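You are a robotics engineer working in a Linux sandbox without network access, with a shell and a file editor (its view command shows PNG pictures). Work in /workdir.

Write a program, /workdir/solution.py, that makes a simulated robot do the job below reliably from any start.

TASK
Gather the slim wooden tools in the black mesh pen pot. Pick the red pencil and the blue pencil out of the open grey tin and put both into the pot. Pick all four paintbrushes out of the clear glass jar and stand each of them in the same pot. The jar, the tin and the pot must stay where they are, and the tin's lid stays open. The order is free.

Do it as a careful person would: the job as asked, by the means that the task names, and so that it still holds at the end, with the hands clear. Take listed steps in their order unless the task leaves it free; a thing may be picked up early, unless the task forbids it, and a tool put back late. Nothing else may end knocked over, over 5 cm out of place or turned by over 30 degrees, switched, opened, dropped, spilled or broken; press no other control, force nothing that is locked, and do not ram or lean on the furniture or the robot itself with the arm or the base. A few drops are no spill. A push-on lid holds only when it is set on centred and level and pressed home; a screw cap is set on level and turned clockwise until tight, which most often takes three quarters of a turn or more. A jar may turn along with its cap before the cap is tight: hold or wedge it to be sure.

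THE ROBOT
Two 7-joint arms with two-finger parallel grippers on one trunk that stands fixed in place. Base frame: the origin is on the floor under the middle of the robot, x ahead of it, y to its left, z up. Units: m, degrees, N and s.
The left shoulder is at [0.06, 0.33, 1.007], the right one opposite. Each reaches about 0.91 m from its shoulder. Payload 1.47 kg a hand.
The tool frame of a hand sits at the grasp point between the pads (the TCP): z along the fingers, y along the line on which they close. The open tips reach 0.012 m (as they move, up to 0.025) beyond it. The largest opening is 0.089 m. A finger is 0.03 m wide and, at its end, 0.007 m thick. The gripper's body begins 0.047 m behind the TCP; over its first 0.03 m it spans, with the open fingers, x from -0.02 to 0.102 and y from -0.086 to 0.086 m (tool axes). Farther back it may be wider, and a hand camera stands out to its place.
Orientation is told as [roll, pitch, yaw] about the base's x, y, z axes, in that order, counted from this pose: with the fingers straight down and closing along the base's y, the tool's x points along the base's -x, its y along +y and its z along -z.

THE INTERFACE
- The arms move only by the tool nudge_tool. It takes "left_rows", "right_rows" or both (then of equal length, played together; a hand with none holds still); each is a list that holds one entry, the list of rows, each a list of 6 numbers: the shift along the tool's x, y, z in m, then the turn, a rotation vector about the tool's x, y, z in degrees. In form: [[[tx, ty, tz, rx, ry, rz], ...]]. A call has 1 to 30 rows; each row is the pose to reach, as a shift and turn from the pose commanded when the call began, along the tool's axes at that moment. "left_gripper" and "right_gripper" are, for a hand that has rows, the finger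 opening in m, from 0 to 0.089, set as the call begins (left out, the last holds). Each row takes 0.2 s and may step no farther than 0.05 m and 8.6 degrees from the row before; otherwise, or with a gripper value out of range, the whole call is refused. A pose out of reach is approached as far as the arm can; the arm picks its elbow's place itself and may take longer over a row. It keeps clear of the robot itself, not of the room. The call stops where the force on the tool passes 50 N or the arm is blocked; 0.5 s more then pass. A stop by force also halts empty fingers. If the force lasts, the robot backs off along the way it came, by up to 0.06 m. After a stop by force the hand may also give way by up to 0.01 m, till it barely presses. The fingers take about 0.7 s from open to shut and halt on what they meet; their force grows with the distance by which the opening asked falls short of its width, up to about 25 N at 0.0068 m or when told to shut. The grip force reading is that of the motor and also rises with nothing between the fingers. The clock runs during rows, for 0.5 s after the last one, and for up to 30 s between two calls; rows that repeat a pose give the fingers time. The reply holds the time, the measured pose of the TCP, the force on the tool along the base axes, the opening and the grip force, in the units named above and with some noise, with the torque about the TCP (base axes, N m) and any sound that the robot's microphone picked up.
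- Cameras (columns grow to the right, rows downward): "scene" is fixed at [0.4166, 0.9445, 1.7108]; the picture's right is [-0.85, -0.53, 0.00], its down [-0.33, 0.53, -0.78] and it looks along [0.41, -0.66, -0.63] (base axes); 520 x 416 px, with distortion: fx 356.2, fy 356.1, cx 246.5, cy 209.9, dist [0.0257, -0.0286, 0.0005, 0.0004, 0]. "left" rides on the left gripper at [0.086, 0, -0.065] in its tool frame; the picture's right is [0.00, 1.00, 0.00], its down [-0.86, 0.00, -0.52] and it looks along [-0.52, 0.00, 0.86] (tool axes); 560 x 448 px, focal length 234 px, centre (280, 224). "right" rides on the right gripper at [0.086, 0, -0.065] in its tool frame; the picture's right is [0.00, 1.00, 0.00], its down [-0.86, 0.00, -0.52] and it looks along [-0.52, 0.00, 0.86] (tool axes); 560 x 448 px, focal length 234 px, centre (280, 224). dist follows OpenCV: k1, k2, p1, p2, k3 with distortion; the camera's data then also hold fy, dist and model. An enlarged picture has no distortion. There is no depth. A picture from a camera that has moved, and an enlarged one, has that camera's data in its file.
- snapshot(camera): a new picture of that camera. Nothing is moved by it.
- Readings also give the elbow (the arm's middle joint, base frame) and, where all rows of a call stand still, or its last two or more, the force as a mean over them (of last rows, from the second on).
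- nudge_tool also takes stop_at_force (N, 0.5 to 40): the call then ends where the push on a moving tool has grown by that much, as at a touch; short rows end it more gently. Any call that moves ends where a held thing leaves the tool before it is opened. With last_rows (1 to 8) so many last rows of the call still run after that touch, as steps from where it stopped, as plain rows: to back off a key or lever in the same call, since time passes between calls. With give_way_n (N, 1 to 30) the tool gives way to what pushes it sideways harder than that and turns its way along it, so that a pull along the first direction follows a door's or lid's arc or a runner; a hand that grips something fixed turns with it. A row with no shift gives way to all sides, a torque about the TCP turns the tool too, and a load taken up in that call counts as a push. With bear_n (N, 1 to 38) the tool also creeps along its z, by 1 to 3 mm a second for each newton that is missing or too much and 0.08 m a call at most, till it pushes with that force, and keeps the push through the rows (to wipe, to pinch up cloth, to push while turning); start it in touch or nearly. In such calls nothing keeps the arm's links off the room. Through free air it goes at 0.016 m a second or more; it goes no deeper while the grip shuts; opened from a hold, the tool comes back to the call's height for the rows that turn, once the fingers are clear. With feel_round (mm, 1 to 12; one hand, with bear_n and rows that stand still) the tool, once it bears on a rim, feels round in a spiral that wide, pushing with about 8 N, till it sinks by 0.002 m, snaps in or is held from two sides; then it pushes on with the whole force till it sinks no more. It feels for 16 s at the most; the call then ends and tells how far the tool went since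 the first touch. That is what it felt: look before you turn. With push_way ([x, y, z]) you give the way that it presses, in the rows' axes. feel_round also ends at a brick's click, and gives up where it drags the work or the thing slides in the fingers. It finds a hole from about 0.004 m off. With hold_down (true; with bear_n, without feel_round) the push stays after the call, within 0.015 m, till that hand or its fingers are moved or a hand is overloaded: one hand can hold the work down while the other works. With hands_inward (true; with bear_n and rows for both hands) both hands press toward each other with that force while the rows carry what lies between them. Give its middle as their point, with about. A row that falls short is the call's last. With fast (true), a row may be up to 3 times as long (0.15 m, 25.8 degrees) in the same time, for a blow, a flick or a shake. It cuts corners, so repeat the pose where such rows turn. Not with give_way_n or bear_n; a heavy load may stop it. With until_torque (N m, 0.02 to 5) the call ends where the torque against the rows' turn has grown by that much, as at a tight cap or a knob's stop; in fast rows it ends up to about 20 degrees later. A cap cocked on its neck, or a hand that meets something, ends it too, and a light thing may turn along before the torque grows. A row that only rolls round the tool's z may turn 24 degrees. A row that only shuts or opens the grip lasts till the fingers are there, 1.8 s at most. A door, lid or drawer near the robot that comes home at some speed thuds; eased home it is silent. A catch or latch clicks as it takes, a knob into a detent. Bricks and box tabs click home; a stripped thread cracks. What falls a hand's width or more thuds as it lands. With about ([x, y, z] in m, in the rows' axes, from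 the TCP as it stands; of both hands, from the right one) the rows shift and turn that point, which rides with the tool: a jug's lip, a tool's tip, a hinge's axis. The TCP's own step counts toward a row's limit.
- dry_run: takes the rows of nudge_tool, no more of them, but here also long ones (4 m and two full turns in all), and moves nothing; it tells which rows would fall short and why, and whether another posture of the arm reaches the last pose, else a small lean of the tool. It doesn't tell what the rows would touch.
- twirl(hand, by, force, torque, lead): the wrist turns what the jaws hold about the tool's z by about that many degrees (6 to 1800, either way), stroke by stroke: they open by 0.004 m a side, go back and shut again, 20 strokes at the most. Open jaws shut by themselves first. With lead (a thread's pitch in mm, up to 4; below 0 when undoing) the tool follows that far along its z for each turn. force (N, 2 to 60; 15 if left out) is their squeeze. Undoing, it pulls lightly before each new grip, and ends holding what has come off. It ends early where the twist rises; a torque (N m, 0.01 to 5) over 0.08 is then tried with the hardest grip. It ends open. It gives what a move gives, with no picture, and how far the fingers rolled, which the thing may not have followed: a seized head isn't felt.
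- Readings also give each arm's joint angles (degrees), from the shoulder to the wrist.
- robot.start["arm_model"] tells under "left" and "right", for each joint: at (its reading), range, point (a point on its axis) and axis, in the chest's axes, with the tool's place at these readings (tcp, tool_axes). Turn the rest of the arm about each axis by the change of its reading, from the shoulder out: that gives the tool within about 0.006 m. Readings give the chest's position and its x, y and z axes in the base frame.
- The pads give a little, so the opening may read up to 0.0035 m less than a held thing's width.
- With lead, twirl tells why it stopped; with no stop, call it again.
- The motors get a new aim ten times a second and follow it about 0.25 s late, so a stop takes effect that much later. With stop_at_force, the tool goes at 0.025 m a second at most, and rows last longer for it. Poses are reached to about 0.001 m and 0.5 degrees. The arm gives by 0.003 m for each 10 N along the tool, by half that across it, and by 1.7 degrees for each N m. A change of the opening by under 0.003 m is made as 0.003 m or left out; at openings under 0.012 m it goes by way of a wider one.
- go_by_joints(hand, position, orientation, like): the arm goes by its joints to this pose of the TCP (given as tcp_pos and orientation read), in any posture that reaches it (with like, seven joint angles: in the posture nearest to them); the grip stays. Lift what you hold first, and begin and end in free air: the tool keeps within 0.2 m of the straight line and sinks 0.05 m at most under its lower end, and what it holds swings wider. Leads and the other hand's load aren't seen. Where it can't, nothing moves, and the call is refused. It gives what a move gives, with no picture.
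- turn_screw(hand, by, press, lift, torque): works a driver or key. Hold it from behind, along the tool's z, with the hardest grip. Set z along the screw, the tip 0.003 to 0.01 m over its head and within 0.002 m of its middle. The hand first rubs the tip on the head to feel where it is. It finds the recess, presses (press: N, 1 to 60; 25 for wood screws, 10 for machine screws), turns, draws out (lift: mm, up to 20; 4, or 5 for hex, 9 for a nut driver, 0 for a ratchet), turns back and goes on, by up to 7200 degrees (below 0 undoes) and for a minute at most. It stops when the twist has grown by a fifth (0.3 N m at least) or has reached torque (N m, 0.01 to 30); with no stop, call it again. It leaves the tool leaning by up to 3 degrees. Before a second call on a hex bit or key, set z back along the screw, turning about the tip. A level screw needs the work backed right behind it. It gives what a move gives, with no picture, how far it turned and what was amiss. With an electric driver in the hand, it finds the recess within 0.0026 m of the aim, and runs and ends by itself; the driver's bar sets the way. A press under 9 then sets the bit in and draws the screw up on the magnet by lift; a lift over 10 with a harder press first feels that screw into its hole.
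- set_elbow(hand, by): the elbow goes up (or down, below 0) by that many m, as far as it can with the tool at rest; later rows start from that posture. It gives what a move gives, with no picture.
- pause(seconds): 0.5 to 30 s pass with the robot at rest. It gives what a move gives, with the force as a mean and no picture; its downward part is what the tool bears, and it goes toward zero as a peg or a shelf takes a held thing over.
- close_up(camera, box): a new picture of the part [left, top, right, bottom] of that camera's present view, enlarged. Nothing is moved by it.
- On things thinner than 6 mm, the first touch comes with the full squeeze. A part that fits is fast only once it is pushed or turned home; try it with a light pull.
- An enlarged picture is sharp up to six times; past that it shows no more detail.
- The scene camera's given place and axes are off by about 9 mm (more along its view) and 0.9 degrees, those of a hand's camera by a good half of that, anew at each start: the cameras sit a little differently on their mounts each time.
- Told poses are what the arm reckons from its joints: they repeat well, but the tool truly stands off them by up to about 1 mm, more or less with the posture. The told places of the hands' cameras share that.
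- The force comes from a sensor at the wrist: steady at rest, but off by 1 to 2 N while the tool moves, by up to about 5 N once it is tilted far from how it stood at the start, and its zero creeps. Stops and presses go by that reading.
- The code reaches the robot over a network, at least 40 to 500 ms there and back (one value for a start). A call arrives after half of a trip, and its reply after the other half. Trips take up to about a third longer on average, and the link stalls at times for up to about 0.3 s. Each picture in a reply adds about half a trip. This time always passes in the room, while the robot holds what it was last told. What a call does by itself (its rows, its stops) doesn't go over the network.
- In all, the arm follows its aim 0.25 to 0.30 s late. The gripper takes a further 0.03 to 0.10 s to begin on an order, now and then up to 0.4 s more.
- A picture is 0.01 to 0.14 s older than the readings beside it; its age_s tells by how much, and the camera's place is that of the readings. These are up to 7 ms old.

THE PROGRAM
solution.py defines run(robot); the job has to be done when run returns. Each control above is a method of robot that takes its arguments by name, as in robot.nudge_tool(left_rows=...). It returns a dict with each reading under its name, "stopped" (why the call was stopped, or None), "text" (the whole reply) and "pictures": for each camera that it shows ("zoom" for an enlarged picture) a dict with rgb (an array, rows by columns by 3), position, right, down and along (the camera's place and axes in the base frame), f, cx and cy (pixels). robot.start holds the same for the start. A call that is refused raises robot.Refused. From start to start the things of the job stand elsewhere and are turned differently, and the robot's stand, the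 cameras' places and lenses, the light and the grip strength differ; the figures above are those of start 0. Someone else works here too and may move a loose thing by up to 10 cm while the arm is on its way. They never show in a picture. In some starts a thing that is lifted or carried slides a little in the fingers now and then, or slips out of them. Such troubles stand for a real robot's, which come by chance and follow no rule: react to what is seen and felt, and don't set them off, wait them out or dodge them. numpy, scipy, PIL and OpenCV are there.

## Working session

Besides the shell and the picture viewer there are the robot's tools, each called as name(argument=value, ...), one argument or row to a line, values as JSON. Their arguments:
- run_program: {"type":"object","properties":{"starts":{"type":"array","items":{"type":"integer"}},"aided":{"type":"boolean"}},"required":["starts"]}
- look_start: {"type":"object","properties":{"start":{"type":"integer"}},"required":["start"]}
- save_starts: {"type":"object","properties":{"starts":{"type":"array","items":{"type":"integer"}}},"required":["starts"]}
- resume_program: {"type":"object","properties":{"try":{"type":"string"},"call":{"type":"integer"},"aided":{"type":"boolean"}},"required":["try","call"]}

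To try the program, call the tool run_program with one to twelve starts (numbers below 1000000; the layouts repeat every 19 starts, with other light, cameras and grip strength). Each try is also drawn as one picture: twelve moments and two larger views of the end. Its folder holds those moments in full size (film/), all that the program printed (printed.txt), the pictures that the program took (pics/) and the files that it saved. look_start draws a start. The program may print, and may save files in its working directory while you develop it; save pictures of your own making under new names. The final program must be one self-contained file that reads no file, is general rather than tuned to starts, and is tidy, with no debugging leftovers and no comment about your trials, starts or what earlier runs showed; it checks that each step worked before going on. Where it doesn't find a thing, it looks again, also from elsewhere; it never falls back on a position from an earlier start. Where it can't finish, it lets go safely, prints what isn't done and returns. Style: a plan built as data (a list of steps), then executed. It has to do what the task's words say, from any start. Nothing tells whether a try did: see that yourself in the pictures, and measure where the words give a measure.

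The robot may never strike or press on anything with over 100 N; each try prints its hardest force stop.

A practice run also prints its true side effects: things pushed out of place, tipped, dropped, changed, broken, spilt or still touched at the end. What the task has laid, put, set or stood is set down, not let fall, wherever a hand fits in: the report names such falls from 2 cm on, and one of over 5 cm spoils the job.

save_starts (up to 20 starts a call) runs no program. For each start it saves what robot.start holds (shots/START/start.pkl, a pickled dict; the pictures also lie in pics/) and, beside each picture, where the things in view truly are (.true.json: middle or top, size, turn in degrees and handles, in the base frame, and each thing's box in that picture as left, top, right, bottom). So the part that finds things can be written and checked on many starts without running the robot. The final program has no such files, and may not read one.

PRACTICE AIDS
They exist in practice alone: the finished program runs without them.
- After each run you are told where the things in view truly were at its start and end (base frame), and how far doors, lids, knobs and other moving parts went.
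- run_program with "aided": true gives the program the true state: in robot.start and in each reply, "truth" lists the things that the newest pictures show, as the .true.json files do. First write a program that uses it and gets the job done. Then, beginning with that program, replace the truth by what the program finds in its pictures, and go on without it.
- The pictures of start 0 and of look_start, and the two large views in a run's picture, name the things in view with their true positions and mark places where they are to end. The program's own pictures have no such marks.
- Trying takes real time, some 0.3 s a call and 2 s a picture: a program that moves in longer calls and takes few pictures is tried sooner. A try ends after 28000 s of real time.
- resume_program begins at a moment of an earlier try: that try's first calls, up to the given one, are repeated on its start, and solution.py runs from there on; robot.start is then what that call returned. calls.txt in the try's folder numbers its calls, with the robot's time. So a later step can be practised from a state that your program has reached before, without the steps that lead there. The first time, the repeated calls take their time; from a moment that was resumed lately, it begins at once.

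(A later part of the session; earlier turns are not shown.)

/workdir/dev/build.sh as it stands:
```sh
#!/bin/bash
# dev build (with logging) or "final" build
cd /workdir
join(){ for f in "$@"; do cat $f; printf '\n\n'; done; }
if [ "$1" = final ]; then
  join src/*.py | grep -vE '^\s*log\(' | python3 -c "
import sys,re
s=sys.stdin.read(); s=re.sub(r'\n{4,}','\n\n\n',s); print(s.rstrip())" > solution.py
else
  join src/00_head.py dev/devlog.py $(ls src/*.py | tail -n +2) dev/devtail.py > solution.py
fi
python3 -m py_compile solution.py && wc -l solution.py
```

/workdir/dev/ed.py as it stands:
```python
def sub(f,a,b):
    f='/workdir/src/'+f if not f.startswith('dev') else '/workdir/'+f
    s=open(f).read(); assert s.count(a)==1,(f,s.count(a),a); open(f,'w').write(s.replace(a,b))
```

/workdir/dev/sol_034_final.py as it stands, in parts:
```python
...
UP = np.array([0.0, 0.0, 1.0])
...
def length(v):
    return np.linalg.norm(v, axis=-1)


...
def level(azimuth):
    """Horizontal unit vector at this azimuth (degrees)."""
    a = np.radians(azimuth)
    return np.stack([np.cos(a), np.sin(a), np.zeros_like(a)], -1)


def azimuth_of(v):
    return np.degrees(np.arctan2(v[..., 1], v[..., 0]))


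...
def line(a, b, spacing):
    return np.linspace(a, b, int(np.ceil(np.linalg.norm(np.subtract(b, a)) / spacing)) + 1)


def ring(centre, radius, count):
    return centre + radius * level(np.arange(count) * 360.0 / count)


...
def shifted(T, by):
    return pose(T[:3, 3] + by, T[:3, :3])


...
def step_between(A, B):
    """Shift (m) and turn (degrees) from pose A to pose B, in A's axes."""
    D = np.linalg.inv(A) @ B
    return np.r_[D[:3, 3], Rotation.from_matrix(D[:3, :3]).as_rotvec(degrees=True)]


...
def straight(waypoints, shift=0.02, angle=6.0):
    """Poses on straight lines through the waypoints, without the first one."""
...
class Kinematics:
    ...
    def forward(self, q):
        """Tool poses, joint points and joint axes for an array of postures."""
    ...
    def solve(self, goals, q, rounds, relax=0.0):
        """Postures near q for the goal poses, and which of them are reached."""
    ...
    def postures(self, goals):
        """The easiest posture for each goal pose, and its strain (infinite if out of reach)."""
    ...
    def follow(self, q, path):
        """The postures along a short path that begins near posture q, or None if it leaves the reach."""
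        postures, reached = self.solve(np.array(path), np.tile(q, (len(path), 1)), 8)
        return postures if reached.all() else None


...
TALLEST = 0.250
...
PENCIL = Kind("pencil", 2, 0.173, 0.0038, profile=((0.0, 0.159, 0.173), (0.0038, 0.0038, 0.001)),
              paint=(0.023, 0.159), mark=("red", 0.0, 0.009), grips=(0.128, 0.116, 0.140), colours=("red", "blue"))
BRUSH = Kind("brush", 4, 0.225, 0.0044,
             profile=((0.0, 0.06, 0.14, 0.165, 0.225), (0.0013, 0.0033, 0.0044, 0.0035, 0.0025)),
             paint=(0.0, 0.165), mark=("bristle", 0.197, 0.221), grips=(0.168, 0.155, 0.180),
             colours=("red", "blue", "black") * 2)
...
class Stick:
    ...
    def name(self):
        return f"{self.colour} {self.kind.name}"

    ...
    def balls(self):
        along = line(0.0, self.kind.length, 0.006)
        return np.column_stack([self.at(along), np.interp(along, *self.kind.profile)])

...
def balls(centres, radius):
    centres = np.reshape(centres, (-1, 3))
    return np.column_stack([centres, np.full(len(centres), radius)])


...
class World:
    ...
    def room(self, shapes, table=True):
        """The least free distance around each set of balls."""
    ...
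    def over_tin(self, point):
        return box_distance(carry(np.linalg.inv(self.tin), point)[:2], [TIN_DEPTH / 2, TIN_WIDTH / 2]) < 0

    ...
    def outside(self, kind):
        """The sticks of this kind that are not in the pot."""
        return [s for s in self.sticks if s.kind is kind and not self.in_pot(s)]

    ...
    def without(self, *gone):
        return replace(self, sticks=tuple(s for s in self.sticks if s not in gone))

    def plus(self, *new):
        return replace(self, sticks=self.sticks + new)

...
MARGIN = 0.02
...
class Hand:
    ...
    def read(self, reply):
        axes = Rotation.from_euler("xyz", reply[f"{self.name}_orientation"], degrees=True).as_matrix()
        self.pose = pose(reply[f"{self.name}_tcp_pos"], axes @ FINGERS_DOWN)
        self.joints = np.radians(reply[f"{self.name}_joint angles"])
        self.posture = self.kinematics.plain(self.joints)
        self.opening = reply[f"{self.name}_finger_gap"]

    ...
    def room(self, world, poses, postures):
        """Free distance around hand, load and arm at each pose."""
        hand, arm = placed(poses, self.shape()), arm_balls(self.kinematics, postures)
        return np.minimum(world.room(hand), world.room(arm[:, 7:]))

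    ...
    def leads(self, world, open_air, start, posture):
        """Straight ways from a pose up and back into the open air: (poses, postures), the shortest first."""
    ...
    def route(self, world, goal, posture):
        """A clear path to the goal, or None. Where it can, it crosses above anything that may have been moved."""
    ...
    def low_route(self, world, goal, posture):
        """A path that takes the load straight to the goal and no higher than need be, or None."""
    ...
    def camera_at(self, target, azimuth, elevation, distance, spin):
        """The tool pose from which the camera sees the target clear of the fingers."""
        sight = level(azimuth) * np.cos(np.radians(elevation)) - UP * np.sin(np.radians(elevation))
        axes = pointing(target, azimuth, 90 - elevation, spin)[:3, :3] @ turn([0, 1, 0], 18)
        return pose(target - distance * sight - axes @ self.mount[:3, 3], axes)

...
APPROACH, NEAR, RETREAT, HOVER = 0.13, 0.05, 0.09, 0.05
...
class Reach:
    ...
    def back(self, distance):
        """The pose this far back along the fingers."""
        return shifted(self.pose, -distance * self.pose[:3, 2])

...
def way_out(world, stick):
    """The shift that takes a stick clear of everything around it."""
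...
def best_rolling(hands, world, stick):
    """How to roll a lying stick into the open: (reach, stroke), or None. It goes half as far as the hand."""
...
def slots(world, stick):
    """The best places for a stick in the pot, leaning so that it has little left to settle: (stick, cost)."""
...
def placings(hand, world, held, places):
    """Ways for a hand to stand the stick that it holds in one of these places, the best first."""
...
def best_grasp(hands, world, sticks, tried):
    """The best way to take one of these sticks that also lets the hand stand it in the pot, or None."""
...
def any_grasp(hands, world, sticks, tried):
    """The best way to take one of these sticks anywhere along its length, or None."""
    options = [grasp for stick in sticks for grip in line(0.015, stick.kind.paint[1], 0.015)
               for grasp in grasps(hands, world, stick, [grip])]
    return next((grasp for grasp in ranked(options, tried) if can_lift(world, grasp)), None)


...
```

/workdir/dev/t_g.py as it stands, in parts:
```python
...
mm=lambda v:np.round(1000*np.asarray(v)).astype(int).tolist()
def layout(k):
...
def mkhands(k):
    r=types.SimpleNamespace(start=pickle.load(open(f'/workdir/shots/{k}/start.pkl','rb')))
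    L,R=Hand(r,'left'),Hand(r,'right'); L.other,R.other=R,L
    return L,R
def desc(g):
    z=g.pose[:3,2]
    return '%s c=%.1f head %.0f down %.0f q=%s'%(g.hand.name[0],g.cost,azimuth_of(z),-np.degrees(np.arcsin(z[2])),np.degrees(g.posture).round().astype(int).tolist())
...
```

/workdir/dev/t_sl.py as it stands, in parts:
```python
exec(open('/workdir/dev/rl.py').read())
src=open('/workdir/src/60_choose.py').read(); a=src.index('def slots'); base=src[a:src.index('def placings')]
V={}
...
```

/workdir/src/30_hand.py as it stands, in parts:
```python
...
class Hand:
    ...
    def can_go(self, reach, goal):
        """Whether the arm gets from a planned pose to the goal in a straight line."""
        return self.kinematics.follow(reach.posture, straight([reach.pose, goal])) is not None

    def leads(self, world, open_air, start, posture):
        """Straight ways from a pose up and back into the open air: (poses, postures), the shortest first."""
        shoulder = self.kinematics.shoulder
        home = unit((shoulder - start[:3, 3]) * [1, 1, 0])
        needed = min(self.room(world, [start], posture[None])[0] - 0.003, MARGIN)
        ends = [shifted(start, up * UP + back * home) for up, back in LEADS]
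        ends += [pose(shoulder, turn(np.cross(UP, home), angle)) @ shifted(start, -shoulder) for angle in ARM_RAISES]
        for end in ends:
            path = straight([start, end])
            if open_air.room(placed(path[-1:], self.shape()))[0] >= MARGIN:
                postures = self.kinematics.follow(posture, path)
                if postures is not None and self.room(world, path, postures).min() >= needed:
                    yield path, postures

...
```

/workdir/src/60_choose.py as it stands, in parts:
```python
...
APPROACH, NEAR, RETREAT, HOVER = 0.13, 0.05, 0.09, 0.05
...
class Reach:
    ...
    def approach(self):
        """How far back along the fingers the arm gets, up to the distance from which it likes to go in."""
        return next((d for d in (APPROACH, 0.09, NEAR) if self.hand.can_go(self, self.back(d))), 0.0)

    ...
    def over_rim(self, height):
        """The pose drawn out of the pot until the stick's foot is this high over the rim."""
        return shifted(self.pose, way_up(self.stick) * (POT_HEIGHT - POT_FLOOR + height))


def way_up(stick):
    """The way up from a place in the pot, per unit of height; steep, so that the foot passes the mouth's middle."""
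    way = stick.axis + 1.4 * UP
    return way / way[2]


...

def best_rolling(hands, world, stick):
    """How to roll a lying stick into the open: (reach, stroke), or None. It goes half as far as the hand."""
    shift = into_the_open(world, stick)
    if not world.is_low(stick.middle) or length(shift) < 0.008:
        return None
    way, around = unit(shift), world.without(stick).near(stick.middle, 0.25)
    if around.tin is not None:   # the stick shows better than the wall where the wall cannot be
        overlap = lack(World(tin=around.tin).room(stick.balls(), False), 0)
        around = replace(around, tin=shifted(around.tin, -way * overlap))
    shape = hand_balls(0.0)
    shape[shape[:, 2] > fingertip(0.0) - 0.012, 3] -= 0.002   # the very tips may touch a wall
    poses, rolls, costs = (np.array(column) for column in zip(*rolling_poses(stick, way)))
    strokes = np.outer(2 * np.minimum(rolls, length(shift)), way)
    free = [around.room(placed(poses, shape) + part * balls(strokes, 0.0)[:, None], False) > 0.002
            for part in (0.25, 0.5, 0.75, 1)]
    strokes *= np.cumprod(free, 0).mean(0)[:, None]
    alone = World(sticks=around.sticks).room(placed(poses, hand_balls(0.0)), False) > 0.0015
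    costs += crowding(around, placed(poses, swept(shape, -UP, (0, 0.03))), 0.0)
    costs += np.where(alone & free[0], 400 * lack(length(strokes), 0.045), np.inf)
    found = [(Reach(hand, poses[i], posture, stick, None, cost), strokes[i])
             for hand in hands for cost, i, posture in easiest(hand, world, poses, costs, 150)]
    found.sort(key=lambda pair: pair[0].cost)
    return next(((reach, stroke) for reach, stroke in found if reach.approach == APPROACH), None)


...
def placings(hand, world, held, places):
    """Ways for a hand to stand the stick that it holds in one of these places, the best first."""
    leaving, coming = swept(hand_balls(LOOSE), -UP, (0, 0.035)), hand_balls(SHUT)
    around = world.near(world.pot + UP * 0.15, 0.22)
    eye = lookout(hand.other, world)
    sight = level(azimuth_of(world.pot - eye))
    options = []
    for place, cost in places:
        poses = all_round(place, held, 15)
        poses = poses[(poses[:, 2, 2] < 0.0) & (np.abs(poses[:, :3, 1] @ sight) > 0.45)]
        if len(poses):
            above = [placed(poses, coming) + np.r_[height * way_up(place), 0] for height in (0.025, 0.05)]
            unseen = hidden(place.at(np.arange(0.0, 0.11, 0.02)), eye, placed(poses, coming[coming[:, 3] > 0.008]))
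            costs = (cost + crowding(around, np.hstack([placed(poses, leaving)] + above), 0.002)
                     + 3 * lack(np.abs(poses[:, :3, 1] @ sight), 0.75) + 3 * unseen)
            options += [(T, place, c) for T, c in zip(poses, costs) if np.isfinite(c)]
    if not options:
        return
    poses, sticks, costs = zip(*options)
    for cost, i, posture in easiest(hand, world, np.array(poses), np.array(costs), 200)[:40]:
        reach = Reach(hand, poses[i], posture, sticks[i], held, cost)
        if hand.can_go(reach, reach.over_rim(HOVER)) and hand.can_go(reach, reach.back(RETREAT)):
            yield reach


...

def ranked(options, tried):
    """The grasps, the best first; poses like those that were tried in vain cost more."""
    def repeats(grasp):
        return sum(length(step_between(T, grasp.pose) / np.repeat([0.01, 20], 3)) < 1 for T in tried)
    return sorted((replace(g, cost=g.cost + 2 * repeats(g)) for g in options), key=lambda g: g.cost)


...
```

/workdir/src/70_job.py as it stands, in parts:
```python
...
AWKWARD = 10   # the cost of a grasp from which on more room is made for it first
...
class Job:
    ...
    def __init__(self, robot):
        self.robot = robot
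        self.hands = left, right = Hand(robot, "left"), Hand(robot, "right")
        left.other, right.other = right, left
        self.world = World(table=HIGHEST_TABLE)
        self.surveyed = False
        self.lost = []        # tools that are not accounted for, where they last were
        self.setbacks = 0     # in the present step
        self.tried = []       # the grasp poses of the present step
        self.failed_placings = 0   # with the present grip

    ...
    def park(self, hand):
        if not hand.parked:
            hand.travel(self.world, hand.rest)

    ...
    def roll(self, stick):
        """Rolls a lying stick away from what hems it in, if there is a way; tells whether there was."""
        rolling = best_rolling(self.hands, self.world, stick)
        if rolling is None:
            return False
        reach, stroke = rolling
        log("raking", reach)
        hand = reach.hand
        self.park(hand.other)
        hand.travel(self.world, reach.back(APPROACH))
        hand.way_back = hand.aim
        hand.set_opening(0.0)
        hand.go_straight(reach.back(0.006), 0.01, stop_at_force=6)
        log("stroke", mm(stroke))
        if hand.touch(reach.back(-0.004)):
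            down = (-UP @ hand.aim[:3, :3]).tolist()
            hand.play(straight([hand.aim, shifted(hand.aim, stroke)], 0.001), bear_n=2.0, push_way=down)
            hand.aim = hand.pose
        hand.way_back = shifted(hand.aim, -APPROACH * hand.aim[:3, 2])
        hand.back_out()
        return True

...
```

resume_program(
  try="runs/034_start126",
  call=94,
  aided=true,
)

```text
start 126: the program crashed; ended at 236 s after 0 calls; force stops 0; side effects: none; picture: runs/035_start126/film.png
truly, at the start (base frame, m): art brush middle [0.631, -0.23, 0.926], turned -72.0 degrees; pen pot top [0.696, -0.087, 0.804], turned 100.0 degrees; display stand middle [1.253, 0.605, 0.935], turned -90.0 degrees; art brush middle [0.642, -0.224, 0.926], turned -40.0 degrees; art brush middle [0.647, -0.207, 0.926], turned 7.0 degrees; art brush middle [0.64, -0.197, 0.924], turned 4.0 degrees; pencil middle [0.622, 0.27, 0.806], turned -90.0 degrees; pencil middle [0.588, 0.27, 0.806], turned -90.0 degrees
truly, at the end (base frame, m): art brush middle [0.631, -0.23, 0.926], turned -72.0 degrees; pen pot top [0.696, -0.087, 0.804], turned 100.0 degrees; display stand middle [1.253, 0.605, 0.935], turned -90.0 degrees; art brush middle [0.642, -0.224, 0.926], turned -40.0 degrees; art brush middle [0.647, -0.207, 0.926], turned 7.0 degrees; art brush middle [0.64, -0.197, 0.924], turned 4.0 degrees; pencil middle [0.704, -0.101, 0.876], turned -57.0 degrees; pencil middle [0.665, 0.275, 0.806], turned -88.0 degrees; cash tin lid middle [0.706, 0.27, 0.924], turned to 105.0 degrees (shut 0.0, open 105.0); cash tin middle [0.622, 0.27, 0.829], turned -90.0 degrees; smeared price tag middle [0.787, 0.415, 0.802], turned -81.0 degrees; pen pot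 middle [0.696, -0.087, 0.849], turned 100.0 degrees; holder strip middle [0.901, 0.075, 0.809], its own corners [[0.809, 0.176, 0.802], [0.949, -0.051, 0.813], [0.992, -0.024, 0.813], [0.852, 0.203, 0.802]], 100% lying open; plywood price tag middle [0.82, 0.53, 0.802], turned -97.0 degrees; brush jar middle [0.625, -0.21, 0.875], turned -90.0 degrees
truly, parts that move: cash tin lid turns from 0 (shut) to 105 (open) degrees: 105 at the start, 105 to 105 on the way, 105 at the end; tag topper punch lever turns from 0 (shut) to 11 (open) degrees: -0 at the start, -0 to -0 on the way, -0 at the end
Traceback (most recent call last):
  File "solution.py", line 2061, in run
    try: _run(Spy(robot))
         ~~~~^^^^^^^^^^^^
  File "solution.py", line 2052, in run
    job = Job(robot)
  File "solution.py", line 1650, in __init__
    self.hands = left, right = Hand(robot, "left"), Hand(robot, "right")
                               ~~~~^^^^^^^^^^^^^^^
  File "solution.py", line 520, in __init__
    first = robot.start["pictures"][name]
            ~~~~~~~~~~~~~~~~~~~~~~~^^^^^^
KeyError: 'left'
```

```bash
cd /workdir && dev/build.sh final && cat dev/base.py dev/t_nr.py dev/t_rake.py; ls shots | tr '\n' ' '
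```

```text
1957 solution.py
import numpy as np, pickle, cv2, time
from scipy.spatial.transform import Rotation as Rot
R0 = np.diag([-1.0, 1.0, -1.0])
def rpy2R(o): return Rot.from_euler('xyz', o, degrees=True).as_matrix() @ R0
def R2rpy(R): return Rot.from_matrix(R @ R0).as_euler('xyz', degrees=True)
def unit(v):
    v=np.asarray(v,float); return v/np.linalg.norm(v)
def aim(heading, tilt, spin=0):
    """tool z tilted by `tilt` from straight down toward `heading`; spin about the tool z"""
    return Rot.from_euler('z',heading,degrees=True).as_matrix() @ Rot.from_euler('y',-tilt,degrees=True).as_matrix() @ R0 @ Rot.from_euler('z',spin,degrees=True).as_matrix()
class Bot:
    def __init__(s, robot):
        s.r=robot; s.last=robot.start; s.log=[]
    def pose(s,h): return np.array(s.last[h+'_tcp_pos']), rpy2R(s.last[h+'_orientation'])
    def rows(s,h,p,R,step=0.04,turn=7):
        p0,Ra=s.pose(h)
        d=Ra.T@(np.array(p)-p0); w=Rot.from_matrix(Ra.T@R).as_rotvec(degrees=True)
        n=int(max(1,np.ceil(np.linalg.norm(d)/step),np.ceil(np.linalg.norm(w)/turn)))
        return [list(map(float,np.r_[d,w]*(i+1)/n)) for i in range(n)]
    def move(s,h,p,R,grip=None,step=0.04,turn=7,**kw):
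        while True:
            rows=s.rows(h,p,R,step,turn)
            a={h+'_rows':[rows[:30]]}
            if grip is not None: a[h+'_gripper']=grip
            s.last=s.r.nudge_tool(**a,**kw)
            if len(rows)<=30 or s.last['stopped']: break
        q,_=s.pose(h)
        print('move',h,np.round(p,4),'->',q,s.last[h+'_orientation'],s.last['stopped'],s.last[h+'_joint angles'],list(s.last.get('pictures',{})),s.last['time_s'])
        return s.last
    def snap(s,c):
        r=s.r.snapshot(camera=c); return r['pictures'][c]
    def zoom(s,c,box):
        r=s.r.close_up(camera=c,box=[float(b) for b in box]); return r['pictures']['zoom']
def project(pic,P):
    d=np.asarray(P,float)-pic['position']
    z=d@pic['along']
    return np.stack([pic['cx']+pic['f']*(d@pic['right'])/z, pic['cy']+pic['f']*(d@pic['down'])/z],-1)
def boxat(pic,P,half):
    u,v=project(pic,P); H,W=pic['rgb'].shape[:2]
    hw=half; hh=half*H/W
    u=np.clip(u,hw,W-hw); v=np.clip(v,hh,H-hh)
    return [u-hw,v-hh,u+hw,v+hh]
exec(open('/workdir/dev/rl.py').read())
exec(open('/workdir/dev/t_g.py').read().split("if __name__")[0].split('\n',1)[1])
d=sys.argv[1]; r=Run(d); k=int(d.split('start')[1])%19; hands={h.name:h for h in mkhands(k)}
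for e in r.events:
    if e['what']=='noroute':
        w=World(e['table'],e['pot'],e['jar'],e['tin'],tuple(st(t) for t in e['known']))
        for n,(aim,q,op,held) in e['hands'].items():
            h=hands[n]; h.aim=h.pose=aim; h.posture=q; h.opening=op; h.held=held and st(held)
        h=hands[e['hand']]; goal=e['goal']
        (q,),(s,)=h.kinematics.postures([goal])
        print('pic',e['pic'],h.name,'from',mm(h.pose[:3,3]),np.degrees(h.posture).round(),'to',mm(goal[:3,3]),np.degrees(q).round(),'strain %.1f'%s,'held',bool(h.held),'other',mm(h.other.pose[:3,3]))
        print(' room',h.room(w,[h.aim,goal],np.array([h.posture,q])),'other',h.room_from_other([h.aim,goal],np.array([h.posture,q])))
        import time; t0=time.time(); p=h.route(w,goal,q); print(' route',p is not None and len(p),'%.1f s'%(time.time()-t0), p and max(T[2,3] for T in p))
exec(open('/workdir/dev/rl.py').read())
exec(open('/workdir/dev/t_g.py').read().split("if __name__")[0].split('\n',1)[1])
import time
hands=mkhands(18)
X,Y=(float(sys.argv[1]),float(sys.argv[2])) if len(sys.argv)>2 else (.622,.27)
tin=pose([X,Y,.8],np.eye(3))
def pen(u,c='red'): return Stick(PENCIL,c,np.array([X+u,Y+.0865,.8058]),np.array([0,-1.,0]))
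for us in ([.022],[.027],[.035],[.042],[.05],[.055],[.061],[.065],[-.034],[-.04],[-.05],[-.055],[-.061],[-.065],[-.034,-.044],[-.034,-.05],[-.034,-.054],[-.034,-.014],[-.014,-.034],[.03,-.034],[0,-.009],[0,.016],[-.053,-.061],[.053,.061]):
    sticks=tuple(pen(u) for u in us)
    w=World(.8,np.array([X+.03,Y-.2,.8]),np.array([X,Y-.48,.8]),tin,sticks)
    s=sticks[0]; g=grasps(hands,w,s,s.kind.grips); t0=time.time(); r=best_rolling(hands,w,s)
    out='%s grasp %s shift %s'%(us,g and round(g[0].cost,1),mm(into_the_open(w,s))[0])
    if r:
        r,sh=r; T=r.pose; out+=' stroke %d z%s %s'%(mm(sh)[0],T[:3,2].round(2),'along' if abs(T[1,1])>.7 else 'across')
        out+=' %s c=%.1f q %s %.1fs'%(r.hand.name,r.cost,np.degrees(r.posture).round().astype(int).tolist(),time.time()-t0)
    print(out)
0 1 10 11 12 13 14 15 16 17 18 2 3 4 5 6 7 8 9 
```

save_starts(
  starts=[126],
)

```text
shots/126: start.pkl, pics/000_scene.true.json, pics/000_right.true.json, pics/000_left.true.json
```

View /workdir/dev/m.png

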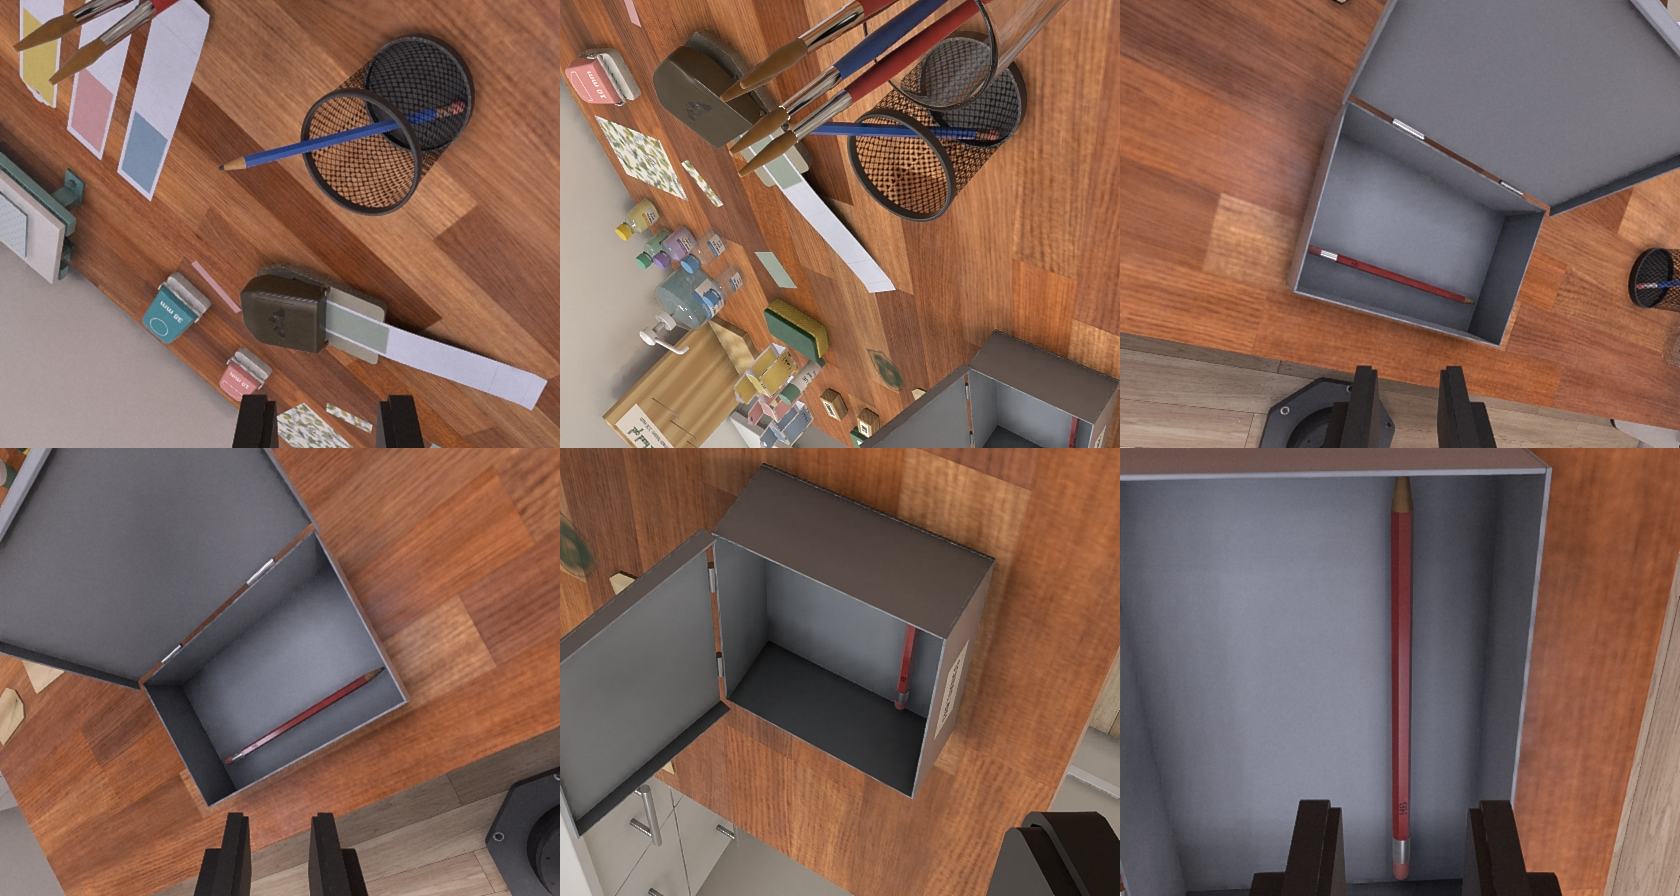

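```bash
cd /workdir && cat dev/rl.py | head -30; sed -n 1,25p dev/t_g.py; sed -n 112,330p runs/034_start126/calls.txt | awk '{printf "%s:%s:%s ", $1,$2,substr($4,1,5)}' | cut -c1-2500
```

```text
# loader for dev runs with meta.pkl
exec(open('/workdir/dev/off.py').read())
from PIL import Image
KINDS={'pencil':PENCIL,'brush':BRUSH}
def st(t): return Stick(KINDS[t[0]],*t[1:])
mm=lambda v:np.round(1000*np.asarray(v,float)).astype(int).tolist()
def sdesc(s): return '%s %.2f foot%s mid%s lean %.0f to %.0f'%(s.name,s.score,mm(s.foot),mm(s.middle),angle_between(s.axis,UP),azimuth_of(s.axis))
class Run:
    def __init__(s,d):
        s.d=d; s.meta=pickle.load(open(d+'/meta.pkl','rb')); s.events=s.meta['events']; s.table=s.meta['table']
        s.files=[f for f in sorted(glob.glob(d+'/pics/*.png'),key=lambda f:int(os.path.basename(f).split('_')[0])) if not os.path.basename(f).startswith('000_')]
        s.hands={}
        for n,(m,c) in s.meta['hands'].items():
            h=FH(n); h.mount_error=m; h.cast=c; s.hands[n]=h
    def pic(s,i):
        p=dict(s.meta['pics'][i]); p['rgb']=np.array(Image.open(s.files[i]).convert('RGB')); p['tag']=p['step']
        P=mkpic(p,s.hands); P.robot=P.robot.astype(float); P.truth=p['truth']; return P
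    def pics(s,a,b): return [s.pic(i) for i in range(a,b)]
def truths(p,name): return [np.array(t['centre']) for t in (p.truth or []) if t['name']==name and 'centre' in t]
exec(open('/workdir/dev/off.py').read())
mm=lambda v:np.round(1000*np.asarray(v)).astype(int).tolist()
def layout(k):
    out={}
    for f in glob.glob(f'/workdir/shots/{k}/pics/*.true.json'):
        d=json.load(open(f)); d=d if isinstance(d,list) else d.get('things',d)
        for t in d: out.setdefault(t['name'],set()).add(tuple(t.get('centre',t.get('top'))[:2]))
    pot=min(out['pen pot']) if 'pen pot' in out else (0.607,0.13)
    if 'cash tin' in out: tin=np.array(min(out['cash tin']))
    elif 'pencil' in out: tin=np.array(max(out['pencil']))
    elif 'brush jar' in out: tin=np.array(min(out['brush jar']))-[.003,-.48]
    else: tin=np.array(min(out['art brush']))-[.006,-.02]-[.003,-.48]
    tin=np.r_[np.round((tin-[.022,.02])/.05)*.05+[.022,.02],.8]; jar=tin+[.003,-.48,0]
    st=[Stick(PENCIL,'blue',tin+[0,.0865,.006],np.array([0,-1.,0])),Stick(PENCIL,'red',tin+[-.034,.0865,.006],np.array([0,-1.,0]))]
    for c,a,b in [('red',(4,-12,13),(8,-24,178)),('black',(13,-5,14),(20,-17,179)),('blue',(13,5,14),(25,3,178)),('red',(-7,9,13),(24,15,175))]:
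        st.append(Stick(BRUSH,c,jar+np.array(a)/1000,unit(np.subtract(b,a))))
    return World(.8,np.r_[pot,.8],jar,pose(tin,np.eye(3)),tuple(st))
def mkhands(k):
    r=types.SimpleNamespace(start=pickle.load(open(f'/workdir/shots/{k}/start.pkl','rb')))
    L,R=Hand(r,'left'),Hand(r,'right'); L.other,R.other=R,L
    return L,R
def desc(g):
    z=g.pose[:3,2]
    return '%s c=%.1f head %.0f down %.0f q=%s'%(g.hand.name[0],g.cost,azimuth_of(z),-np.degrees(np.arcsin(z[2])),np.degrees(g.posture).round().astype(int).tolist())
def hdesc(h):
112:282.9:nudge 113:283.9:nudge 114:285.8:set_e 115:291.1:nudge 116:292.1:nudge 117:296.2:nudge 118:296.4:close 119:301.9:nudge 120:302.2:close 121:304.8:nudge 122:305.1:close 123:305.4:close 124:311.9:nudge 125:317.1:nudge 126:319.5:nudge 127:323.0:nudge 128:323.3:close 129:327.7:nudge 130:327.9:close 131:328.3:close 132:335.0:nudge 133:336.0:nudge 134:337.4:set_e 135:342.9:nudge 136:343.9:nudge 137:347.7:nudge 138:347.9:close 139:351.8:nudge 140:352.1:close 141:357.5:nudge 142:360.6:nudge 143:360.8:close 144:361.2:close 145:367.9:nudge 146:373.2:nudge 147:376.0:nudge 148:380.1:nudge 149:380.3:close 150:384.7:nudge 151:385.0:close 152:385.4:close 153:392.2:nudge 154:393.2:nudge 155:394.6:set_e 156:399.7:nudge 157:403.2:nudge 158:403.5:close 159:407.4:nudge 160:407.7:close 161:410.9:nudge 162:411.2:close 163:411.6:close 164:418.0:nudge 165:421.6:nudge 166:426.1:nudge 167:426.4:close 168:431.5:nudge 169:431.7:close 170:432.1:close 171:438.8:nudge 172:439.8:nudge 173:441.7:set_e 174:447.0:nudge 175:448.0:nudge 176:452.2:nudge 177:452.4:close 178:457.9:nudge 179:458.2:close 180:460.9:nudge 181:461.1:close 182:461.5:close 183:467.9:nudge 184:473.2:nudge 185:475.6:nudge 186:479.2:nudge 187:479.4:close 188:483.9:nudge 189:484.2:close 190:484.5:close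 191:491.3:nudge 192:492.3:nudge 193:493.8:set_e 194:499.1:nudge 195:500.1:nudge 196:503.8:nudge 197:504.1:close 198:508.1:nudge 199:508.4:close 200:513.8:nudge 201:516.8:nudge 202:517.1:close 203:517.5:close 204:523.8:nudge 205:529.0:nudge 206:532.0:nudge 207:536.1:nudge 208:536.4:close 209:540.8:nudge 210:541.0:close 211:541.4:close 212:547.9:nudge 213:548.9:nudge 214:553.9:nudge 215:557.4:nudge 216:557.6:close 217:561.6:nudge 218:561.8:close 219:565.0:nudge 220:565.2:close 221:565.6:close 222:572.0:nudge 223:575.5:nudge 224:576.9:set_e 225:581.4:nudge 226:581.6:close 227:586.6:nudge 228:586.8:close 229:587.2:close 230:593.7:nudge 231:594.7:nudge 232:596.5:set_e 233:601.7:nudge 234:602.7:nudge 235:606.9:nudge 236:607.2:close 237:612.6:nudge 238:612.9:close 239:615.5:nudge 240:615.7:close 241:616.2:close 242:622.4:nudge 243:627.6:nudge 244:630.0:nudge 245:633.6:nudge 246:633.9:close 247:638.2:nudge 248:638.4:close 249:638.8:close 250:645.2:nudge 251:646.2:nudge 252:647.7:set_e 253:652.9:nudge 254:653.9:nudge 255:657.6:nudge 256:657.9:close 257:661.9:nudge 258:662.1:close 259:667.6:nudge 260:670.6:nudge 261:670.8:close 262:671.2:close 263:677.5:nudge 264:682.8:nudge 265:685.6:nudge 266:689.7:nudge 267:689.9:close 268:
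```

```bash
cd /workdir && cat > dev/t_126.py <<'E'
exec(open('/workdir/dev/rl.py').read())
exec(open('/workdir/dev/t_g.py').read().split("if __name__")[0].split('\n',1)[1])
import time
k=int(sys.argv[1]) if len(sys.argv)>1 else 126
hands=L,R=mkhands(k)
w0=layout(k%19)
def at(h,T):
    (q,),(s,)=h.kinematics.postures([T]); h.aim=h.pose=T; h.posture=q
def why(h,w,goal):
    (q,),(s,)=h.kinematics.postures([goal])
    out='strain %.1f'%s
    if not np.isfinite(s): return out
    out+=' room %.3f'%h.room(w,[goal],q[None])[0]
    for above in (TALLEST-MARGIN,0):
        oa=replace(w,table=w.table+above)
        out+=' leads %d'%len(list(h.leads(w,oa,goal,q)))
    out+=' route %s'%(h.route(w,goal,q) is not None)
    return out
X,Y=w0.tin[:2,3]
for u,ang in ((.043,2),(.036,2),(.05,0),(.058,0),(.03,0),(-.05,0),(-.058,0)):
  for op in (0.022,0.0):
    ax=level(-90+ang)
    s=Stick(PENCIL,'red',np.array([X+u,Y+.005,.8058])-ax*.0865,ax)
    w=replace(w0,sticks=(s,)+w0.sticks[2:])
    at(R,R.rest); at(L,L.camera_at(w.tin[:3,3],azimuth_of(w.tin[:3,3]-L.kinematics.shoulder)+65,66,.32,0)); L.opening=op
    if op: 
        g=best_grasp(hands,w,[s],[]); r=best_rolling(hands,w,s)
    print(u,op,'grasp',g and desc(g),g and why(g.hand,w,g.back(g.approach)))
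    if r: print('    roll',desc(r[0]),mm(r[1]),why(r[0].hand,w,r[0].back(APPROACH)))
E
python3 dev/t_126.py
```

```text
0.043 0.022 grasp None None
    roll l c=10.0 head 2 down 78 q=[-3, 28, 10, 107, -10, 34, -165] [-38, -1, 0] strain inf
0.043 0.0 grasp None None
    roll l c=10.0 head 2 down 78 q=[-3, 28, 10, 107, -10, 34, -165] [-38, -1, 0] strain inf
0.036 0.022 grasp None None
    roll l c=6.0 head 46 down 74 q=[5, 28, 3, 105, -24, 40, -151] [-46, -2, 0] strain 2.2 room 0.055 leads 7 leads 15 route True
0.036 0.0 grasp None None
    roll l c=6.0 head 46 down 74 q=[5, 28, 3, 105, -24, 40, -151] [-46, -2, 0] strain 2.2 room 0.056 leads 7 leads 15 route True
0.05 0.022 grasp None None
    roll l c=16.1 head 44 down 74 q=[5, 28, 4, 105, -24, 39, -153] [-22, 0, 0] strain 2.4 room 0.053 leads 7 leads 15 route True
0.05 0.0 grasp None None
    roll l c=16.1 head 44 down 74 q=[5, 28, 4, 105, -24, 39, -153] [-22, 0, 0] strain 2.4 room 0.054 leads 7 leads 15 route True
0.058 0.022 grasp None None
    roll l c=21.9 head 23 down 60 q=[16, 25, -12, 117, -39, 15, -52] [-13, 0, 0] strain 0.6 room 0.073 leads 6 leads 15 route True
0.058 0.0 grasp None None
    roll l c=21.9 head 23 down 60 q=[16, 25, -12, 117, -39, 15, -52] [-13, 0, 0] strain 0.6 room 0.081 leads 7 leads 15 route True
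0.03 0.022 grasp None None
    roll l c=5.1 head 44 down 74 q=[5, 27, 3, 107, -24, 39, -153] [-46, 0, 0] strain 2.4 room 0.061 leads 7 leads 15 route True
0.03 0.0 grasp None None
    roll l c=5.1 head 44 down 74 q=[5, 27, 3, 107, -24, 39, -153] [-46, 0, 0] strain 2.4 room 0.063 leads 7 leads 15 route True
-0.05 0.022 grasp None None
    roll l c=13.1 head 109 down 78 q=[5, 23, 5, 109, -15, 55, -161] [29, 0, 0] strain 3.4 room 0.080 leads 7 leads 15 route True
-0.05 0.0 grasp None None
    roll l c=13.1 head 109 down 78 q=[5, 23, 5, 109, -15, 55, -161] [29, 0, 0] strain 3.4 room 0.080 leads 7 leads 15 route True
-0.058 0.022 grasp None None
    roll l c=15.8 head -0 down 90 q=[8, 19, -3, 116, 1, 45, 5] [10, 0, 0] strain 0.1 room 0.055 leads 7 leads 15 route True
-0.058 0.0 grasp None None
    roll l c=15.8 head -0 down 90 q=[8, 19, -3, 116, 1, 45, 5] [10, 0, 0] strain 0.1 room 0.055 leads 7 leads 15 route True
```

```bash
cd /workdir && cat > dev/t_126b.py <<'E'
exec(open('/workdir/dev/t_126.py').read().split('for u,ang in')[0])
ax=level(-88); s=Stick(PENCIL,'red',np.array([X+.043,Y+.005,.8058])-ax*.0865,ax)
w=replace(w0,sticks=(s,)+w0.sticks[2:])
r,_=best_rolling(hands,w,s); K=L.kinematics
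print(np.degrees(K.low).round(),np.degrees(K.high).round())
goal=r.back(APPROACH)
print(np.degrees(K.follow(r.posture,straight([r.pose,goal]))).round())
seeds = K.EASY + np.radians([[0, 0, 0, 0, 0, 0, roll] for roll in (-110, 0, 110)])
q,ok=K.solve(np.repeat([goal],3,0),seeds,40,.5); print(np.degrees(q).round(),ok, length(K.forward(q)[0][:,:3,3]-goal[:3,3]))
E
python3 dev/t_126b.py
```

```text
[-169. -110. -169.   26. -169.  -89. -169.] [169. 112. 169. 175. 169. 172. 169.]
[[  -4.   25.   10.  107.  -10.   36. -166.]
 [  -4.   23.   11.  108.   -9.   38. -166.]
 [  -4.   21.   11.  108.   -8.   41. -167.]
 [  -5.   18.   12.  107.   -8.   43. -167.]
 [  -5.   16.   12.  107.   -7.   45. -167.]
 [  -5.   15.   12.  107.   -7.   48. -168.]
 [  -6.   13.   13.  106.   -6.   50. -168.]]
[[   2.   13.    4.  106.   -3.   50. -169.]
 [   2.   13.    4.  106.   -3.   50. -169.]
 [  26.   13.  -21.  106.    4.   50.  169.]] [False False False] [0.     0.     0.0001]
```

```bash
cd /workdir && python3 - <<'E'
exec(open('dev/ed.py').read())
sub('30_hand.py','''    def leads(self, world''','''    def can_come(self, reach, start):
        """Whether the arm can travel to the start and gets from there to a planned pose in a straight line."""
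        return self.can_go(reach, start) and np.isfinite(self.kinematics.postures([start])[1][0])

    def leads(self, world''')
sub('60_choose.py','if self.hand.can_go(self, self.back(d))), 0.0)','if self.hand.can_come(self, self.back(d))), 0.0)')
sub('60_choose.py','if hand.can_go(reach, reach.over_rim(HOVER)) and','if hand.can_come(reach, reach.over_rim(HOVER)) and')
sub('60_choose.py','''def best_rolling(hands, world, stick):''','''def best_rolling(hands, world, stick, tried):''')
sub('60_choose.py','''    found.sort(key=lambda pair: pair[0].cost)
''','''    found.sort(key=lambda pair: cost_after(tried, pair[0]))
''')
sub('60_choose.py','''def ranked(options, tried):
    """The grasps, the best first; poses like those that were tried in vain cost more."""
    def repeats(grasp):
        return sum(length(step_between(T, grasp.pose) / np.repeat([0.01, 20], 3)) < 1 for T in tried)
    return sorted((replace(g, cost=g.cost + 2 * repeats(g)) for g in options), key=lambda g: g.cost)
''','''def ranked(options, tried):
    """The grasps, the best first."""
    return sorted((replace(g, cost=cost_after(tried, g)) for g in options), key=lambda g: g.cost)
''')
sub('60_choose.py','''def way_up(stick):''','''def cost_after(tried, reach):
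    """A pose like those that were tried in vain costs more."""
    return reach.cost + 2 * sum(length(step_between(T, reach.pose) / np.repeat([0.01, 20], 3)) < 1 for T in tried)


def way_up(stick):''')
sub('70_job.py','best_rolling(self.hands, self.world, stick)','best_rolling(self.hands, self.world, stick, self.tried)')
sub('70_job.py','''        hand = reach.hand
        self.park(hand.other)
''','''        hand = reach.hand
        self.tried.append(reach.pose)
        self.park(hand.other)
''')
sub('70_job.py','# the grasp poses of the present step','# the poses in which a hand went for a tool in the present step')
E
sed -i 's/best_rolling(hands,w,s)/best_rolling(hands,w,s,[])/' dev/t_126.py dev/t_126b.py dev/t_rake.py; dev/build.sh final; python3 dev/unused.py; cat dev/off.py | head; python3 dev/t_126.py
```

```text
1965 solution.py
undefined []
long lines []
import glob,pickle,time,sys,json,os,types
sys.path.insert(0,'/workdir/dev')
for f in sorted(glob.glob('/workdir/src/*.py')): exec(compile(open(f).read(),f,'exec'))
from montage import montage
np.set_printoptions(precision=4,suppress=True,linewidth=170)
LAST={}
STATS=[]
def log(what,*a):
    LAST[what]=a
    if what=='fit': STATS.append(a)
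0.043 0.022 grasp None None
    roll l c=10.8 head 46 down 74 q=[5, 28, 3, 104, -24, 40, -151] [-34, -1, 0] strain 2.2 room 0.053 leads 7 leads 15 route True
0.043 0.0 grasp None None
    roll l c=10.8 head 46 down 74 q=[5, 28, 3, 104, -24, 40, -151] [-34, -1, 0] strain 2.2 room 0.055 leads 7 leads 15 route True
0.036 0.022 grasp None None
    roll l c=6.0 head 46 down 74 q=[5, 28, 3, 105, -24, 40, -151] [-46, -2, 0] strain 2.2 room 0.055 leads 7 leads 15 route True
0.036 0.0 grasp None None
    roll l c=6.0 head 46 down 74 q=[5, 28, 3, 105, -24, 40, -151] [-46, -2, 0] strain 2.2 room 0.056 leads 7 leads 15 route True
0.05 0.022 grasp None None
    roll l c=16.1 head 44 down 74 q=[5, 28, 4, 105, -24, 39, -153] [-22, 0, 0] strain 2.4 room 0.053 leads 7 leads 15 route True
0.05 0.0 grasp None None
    roll l c=16.1 head 44 down 74 q=[5, 28, 4, 105, -24, 39, -153] [-22, 0, 0] strain 2.4 room 0.054 leads 7 leads 15 route True
0.058 0.022 grasp None None
    roll l c=21.9 head 23 down 60 q=[16, 25, -12, 117, -39, 15, -52] [-13, 0, 0] strain 0.6 room 0.073 leads 6 leads 15 route True
0.058 0.0 grasp None None
    roll l c=21.9 head 23 down 60 q=[16, 25, -12, 117, -39, 15, -52] [-13, 0, 0] strain 0.6 room 0.081 leads 7 leads 15 route True
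0.03 0.022 grasp None None
    roll l c=5.1 head 44 down 74 q=[5, 27, 3, 107, -24, 39, -153] [-46, 0, 0] strain 2.4 room 0.061 leads 7 leads 15 route True
0.03 0.0 grasp None None
    roll l c=5.1 head 44 down 74 q=[5, 27, 3, 107, -24, 39, -153] [-46, 0, 0] strain 2.4 room 0.063 leads 7 leads 15 route True
-0.05 0.022 grasp None None
    roll l c=13.1 head 109 down 78 q=[5, 23, 5, 109, -15, 55, -161] [29, 0, 0] strain 3.4 room 0.080 leads 7 leads 15 route True
-0.05 0.0 grasp None None
    roll l c=13.1 head 109 down 78 q=[5, 23, 5, 109, -15, 55, -161] [29, 0, 0] strain 3.4 room 0.080 leads 7 leads 15 route True
-0.058 0.022 grasp None None
    roll l c=15.8 head -0 down 90 q=[8, 19, -3, 116, 1, 45, 5] [10, 0, 0] strain 0.1 room 0.055 leads 7 leads 15 route True
-0.058 0.0 grasp None None
    roll l c=15.8 head -0 down 90 q=[8, 19, -3, 116, 1, 45, 5] [10, 0, 0] strain 0.1 room 0.055 leads 7 leads 15 route True
```

```bash
cd /workdir && cat > dev/t_sweep.py <<'E'
exec(open('/workdir/dev/t_126.py').read().split('k=int')[0])
src=open('/workdir/dev/t_126.py').read(); exec('def at'+src.split('def at')[1].split('X,Y=')[0])
rng=np.random.default_rng(int(sys.argv[1])); t0=time.time(); n=0; res={}
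while time.time()-t0<500:
    k=rng.integers(19); hands=L,R=mkhands(k); w0=layout(k); X,Y=w0.tin[:2,3]
    ang=rng.uniform(-8,8)+rng.choice([0,0,180]); ax=level(-90+ang); half=.0865*abs(ax[0])
    u=rng.uniform(-.0605+half,.0605-half)
    s=Stick(PENCIL,'red',np.array([X+u,Y+rng.uniform(-.006,.006),.8058])-ax*.0865,ax)
    w=replace(w0,sticks=(s,)+w0.sticks[2:])
    at(R,R.rest); at(L,L.camera_at(w.tin[:3,3],azimuth_of(w.tin[:3,3]-L.kinematics.shoulder)+65,66,.32,0)); L.opening=.022
    g=best_grasp(hands,w,[s],[]); what=None
    if g is None or g.cost>AWKWARD:
        r=best_rolling(hands,w,s,[])
        if r: what='roll'; h,goal=r[0].hand,r[0].back(APPROACH)
        elif g is None:
            g=any_grasp(hands,w,[s],[])
            if g: what='any'; h,goal=g.hand,g.back(g.approach)
            else: what='STUCK'
    if what is None: what='grasp'; h,goal=g.hand,g.back(g.approach)
    if what!='STUCK':
        if h is R: at(L,L.rest)
        y=why(h,w,goal)
        if 'route True' not in y: what+=' NOROUTE '+y
    res[what]=res.get(what,0)+1
    if what not in('grasp','roll'): print(k,X,Y,'u %.3f ang %.0f'%(u,ang),what,flush=True)
print(res)
E
export OMP_NUM_THREADS=1 OPENBLAS_NUM_THREADS=1; python3 dev/t_sweep.py 1 > dev/sw1.txt & python3 dev/t_sweep.py 2 > dev/sw2.txt; wait; cat dev/sw1.txt dev/sw2.txt
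```

```text
{'grasp': 96, 'roll': 58}
{'roll': 72, 'grasp': 92}
```

```bash
cd /workdir && cat > dev/t_sweep2.py <<'E'
exec(open('/workdir/dev/t_126.py').read().split('k=int')[0])
src=open('/workdir/dev/t_126.py').read(); exec('def at'+src.split('def at')[1].split('X,Y=')[0])
rng=np.random.default_rng(int(sys.argv[1])); t0=time.time(); n=0; res={}
while time.time()-t0<520:
    k=rng.integers(19); hands=L,R=mkhands(k); w=layout(k)
    d=level(rng.uniform(0,360))*rng.uniform(0.02,0.1); pot=w.pot+d
    if pot[0]<w.tin[0,3]-0.06 or replace(w,pot=None,sticks=()).room(balls(ring(pot+UP*.03,.042,16),0.),table=False)<0.005 or w.over_tin(pot): continue
    w=replace(w,pot=pot); outs=[]
    for kind in (PENCIL,PENCIL,BRUSH,BRUSH,BRUSH,BRUSH):
        for h in hands: h.held=None; h.opening=.022; at(h,h.rest)
        g=best_grasp(hands,w,w.outside(kind),[])
        if g is None: outs.append('NOGRASP'); break
        h=g.hand; y=why(h,w,g.back(g.approach))
        if 'route True' not in y: outs.append('NOROUTE in '+y); break
        at(h,shifted(g.pose,way_out(w,g.stick))); h.posture=h.kinematics.follow(g.posture,straight([g.pose,h.aim]))[-1]
        w=w.without(g.stick); h.held=g.held; h.opening=.007
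        p=next(placings(h,w,h.held,slots(w,h.held)),None)
        if p is None: outs.append('NOPLACE'); break
        goal=p.over_rim(HOVER); (q,),(s,)=h.kinematics.postures([goal])
        if not (h.low_route(w,goal,q) or h.route(w,goal,q)): outs.append('NOROUTE out '+why(h,w,goal)); break
        w=w.plus(p.stick); outs.append('%s%.0f+%.0f'%(h.name[0],g.cost,p.cost))
    print(k,mm(w.pot)[:2],'tin',mm(w.tin[:2,3]),' '.join(outs),flush=True)
E
export OMP_NUM_THREADS=1 OPENBLAS_NUM_THREADS=1; timeout 570 python3 dev/t_sweep2.py 1 > dev/sw1.txt 2>&1 & timeout 570 python3 dev/t_sweep2.py 2 > dev/sw2.txt 2>&1; wait; cat dev/sw1.txt dev/sw2.txt
```

```text
8 [729, 91] tin [572, 270] l3+3 l6+3 r5+5 r2+6 r4+9 r1+8
16 [549, -64] tin [572, 320] l3+3 l6+4 r5+5 r2+6 r6+6 r1+9
8 [678, 94] tin [572, 270] l3+3 l6+4 r5+4 r2+5 r6+7 l2+7
14 [752, 83] tin [672, 320] l3+3 l6+4 l6+3 r2+8 r5+10 r1+11
2 [699, 60] tin [622, 320] l3+3 l6+5 r5+4 r2+7 r4+8 r1+10
8 [711, 140] tin [572, 270] l3+4 l6+6 r5+6 r3+5 r5+9 l2+9
14 [837, 114] tin [672, 320] l3+2 l6+3 l6+5 r2+7 r4+9 l2+9
13 [599, -12] tin [622, 220] l3+3 l6+5 r5+3 r2+5 r4+9 r1+9
8 [751, 147] tin [572, 270] l3+4 l6+6 l6+3 l3+5 r5+10 l2+9
14 [801, 141] tin [672, 320] l3+3 l6+4 l6+4 l3+3 r5+9 l2+7
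17 [588, -38] tin [572, 270] l3+3 l6+5 r5+4 r2+3 r5+8 r2+8
8 [740, 47] tin [572, 270] l3+3 l6+4 r5+3 r2+7 r5+10 r2+10
4 [671, -7] tin [572, 270] l3+3 l6+5 r5+2 r2+5 r6+7 r2+8
5 [666, -20] tin [622, 270] l3+3 l6+5 r5+3 r2+5 r6+7 r1+8
10 [721, 86] tin [622, 270] l3+3 l6+4 r5+5 r2+6 r4+8 r1+9
4 [687, -59] tin [572, 270] l3+3 l6+4 r5+3 r2+8 NOROUTE in strain 2.5 room 0.075 leads 3 leads 15 route False
12 [669, -65] tin [622, 270] l3+3 l6+3 r5+5 r2+5 r4+8 r1+8
6 [553, -94] tin [572, 220] l3+3 l6+4 r5+5 r2+5 r4+7 r1+9
17 [538, -30] tin [572, 270] l3+3 l6+5 r5+2 r2+5 r4+8 r1+9
17 [634, -26] tin [572, 270] l3+3 l6+5 r5+2 r2+5 r6+6 r2+8
18 [727, 13] tin [622, 270] l3+3 l6+5 r5+3 r2+4 r4+9 r1+8
3 [689, 21] tin [672, 270] l3+3 l6+5 r5+3 r2+3 r4+9 r1+9
8 [632, 94] tin [572, 270] l3+3 l6+4 r5+5 r2+5 r6+7 l2+7
7 [667, -107] tin [572, 270] l3+4 l6+4 r5+4 r2+2 r6+4 l2+7
```

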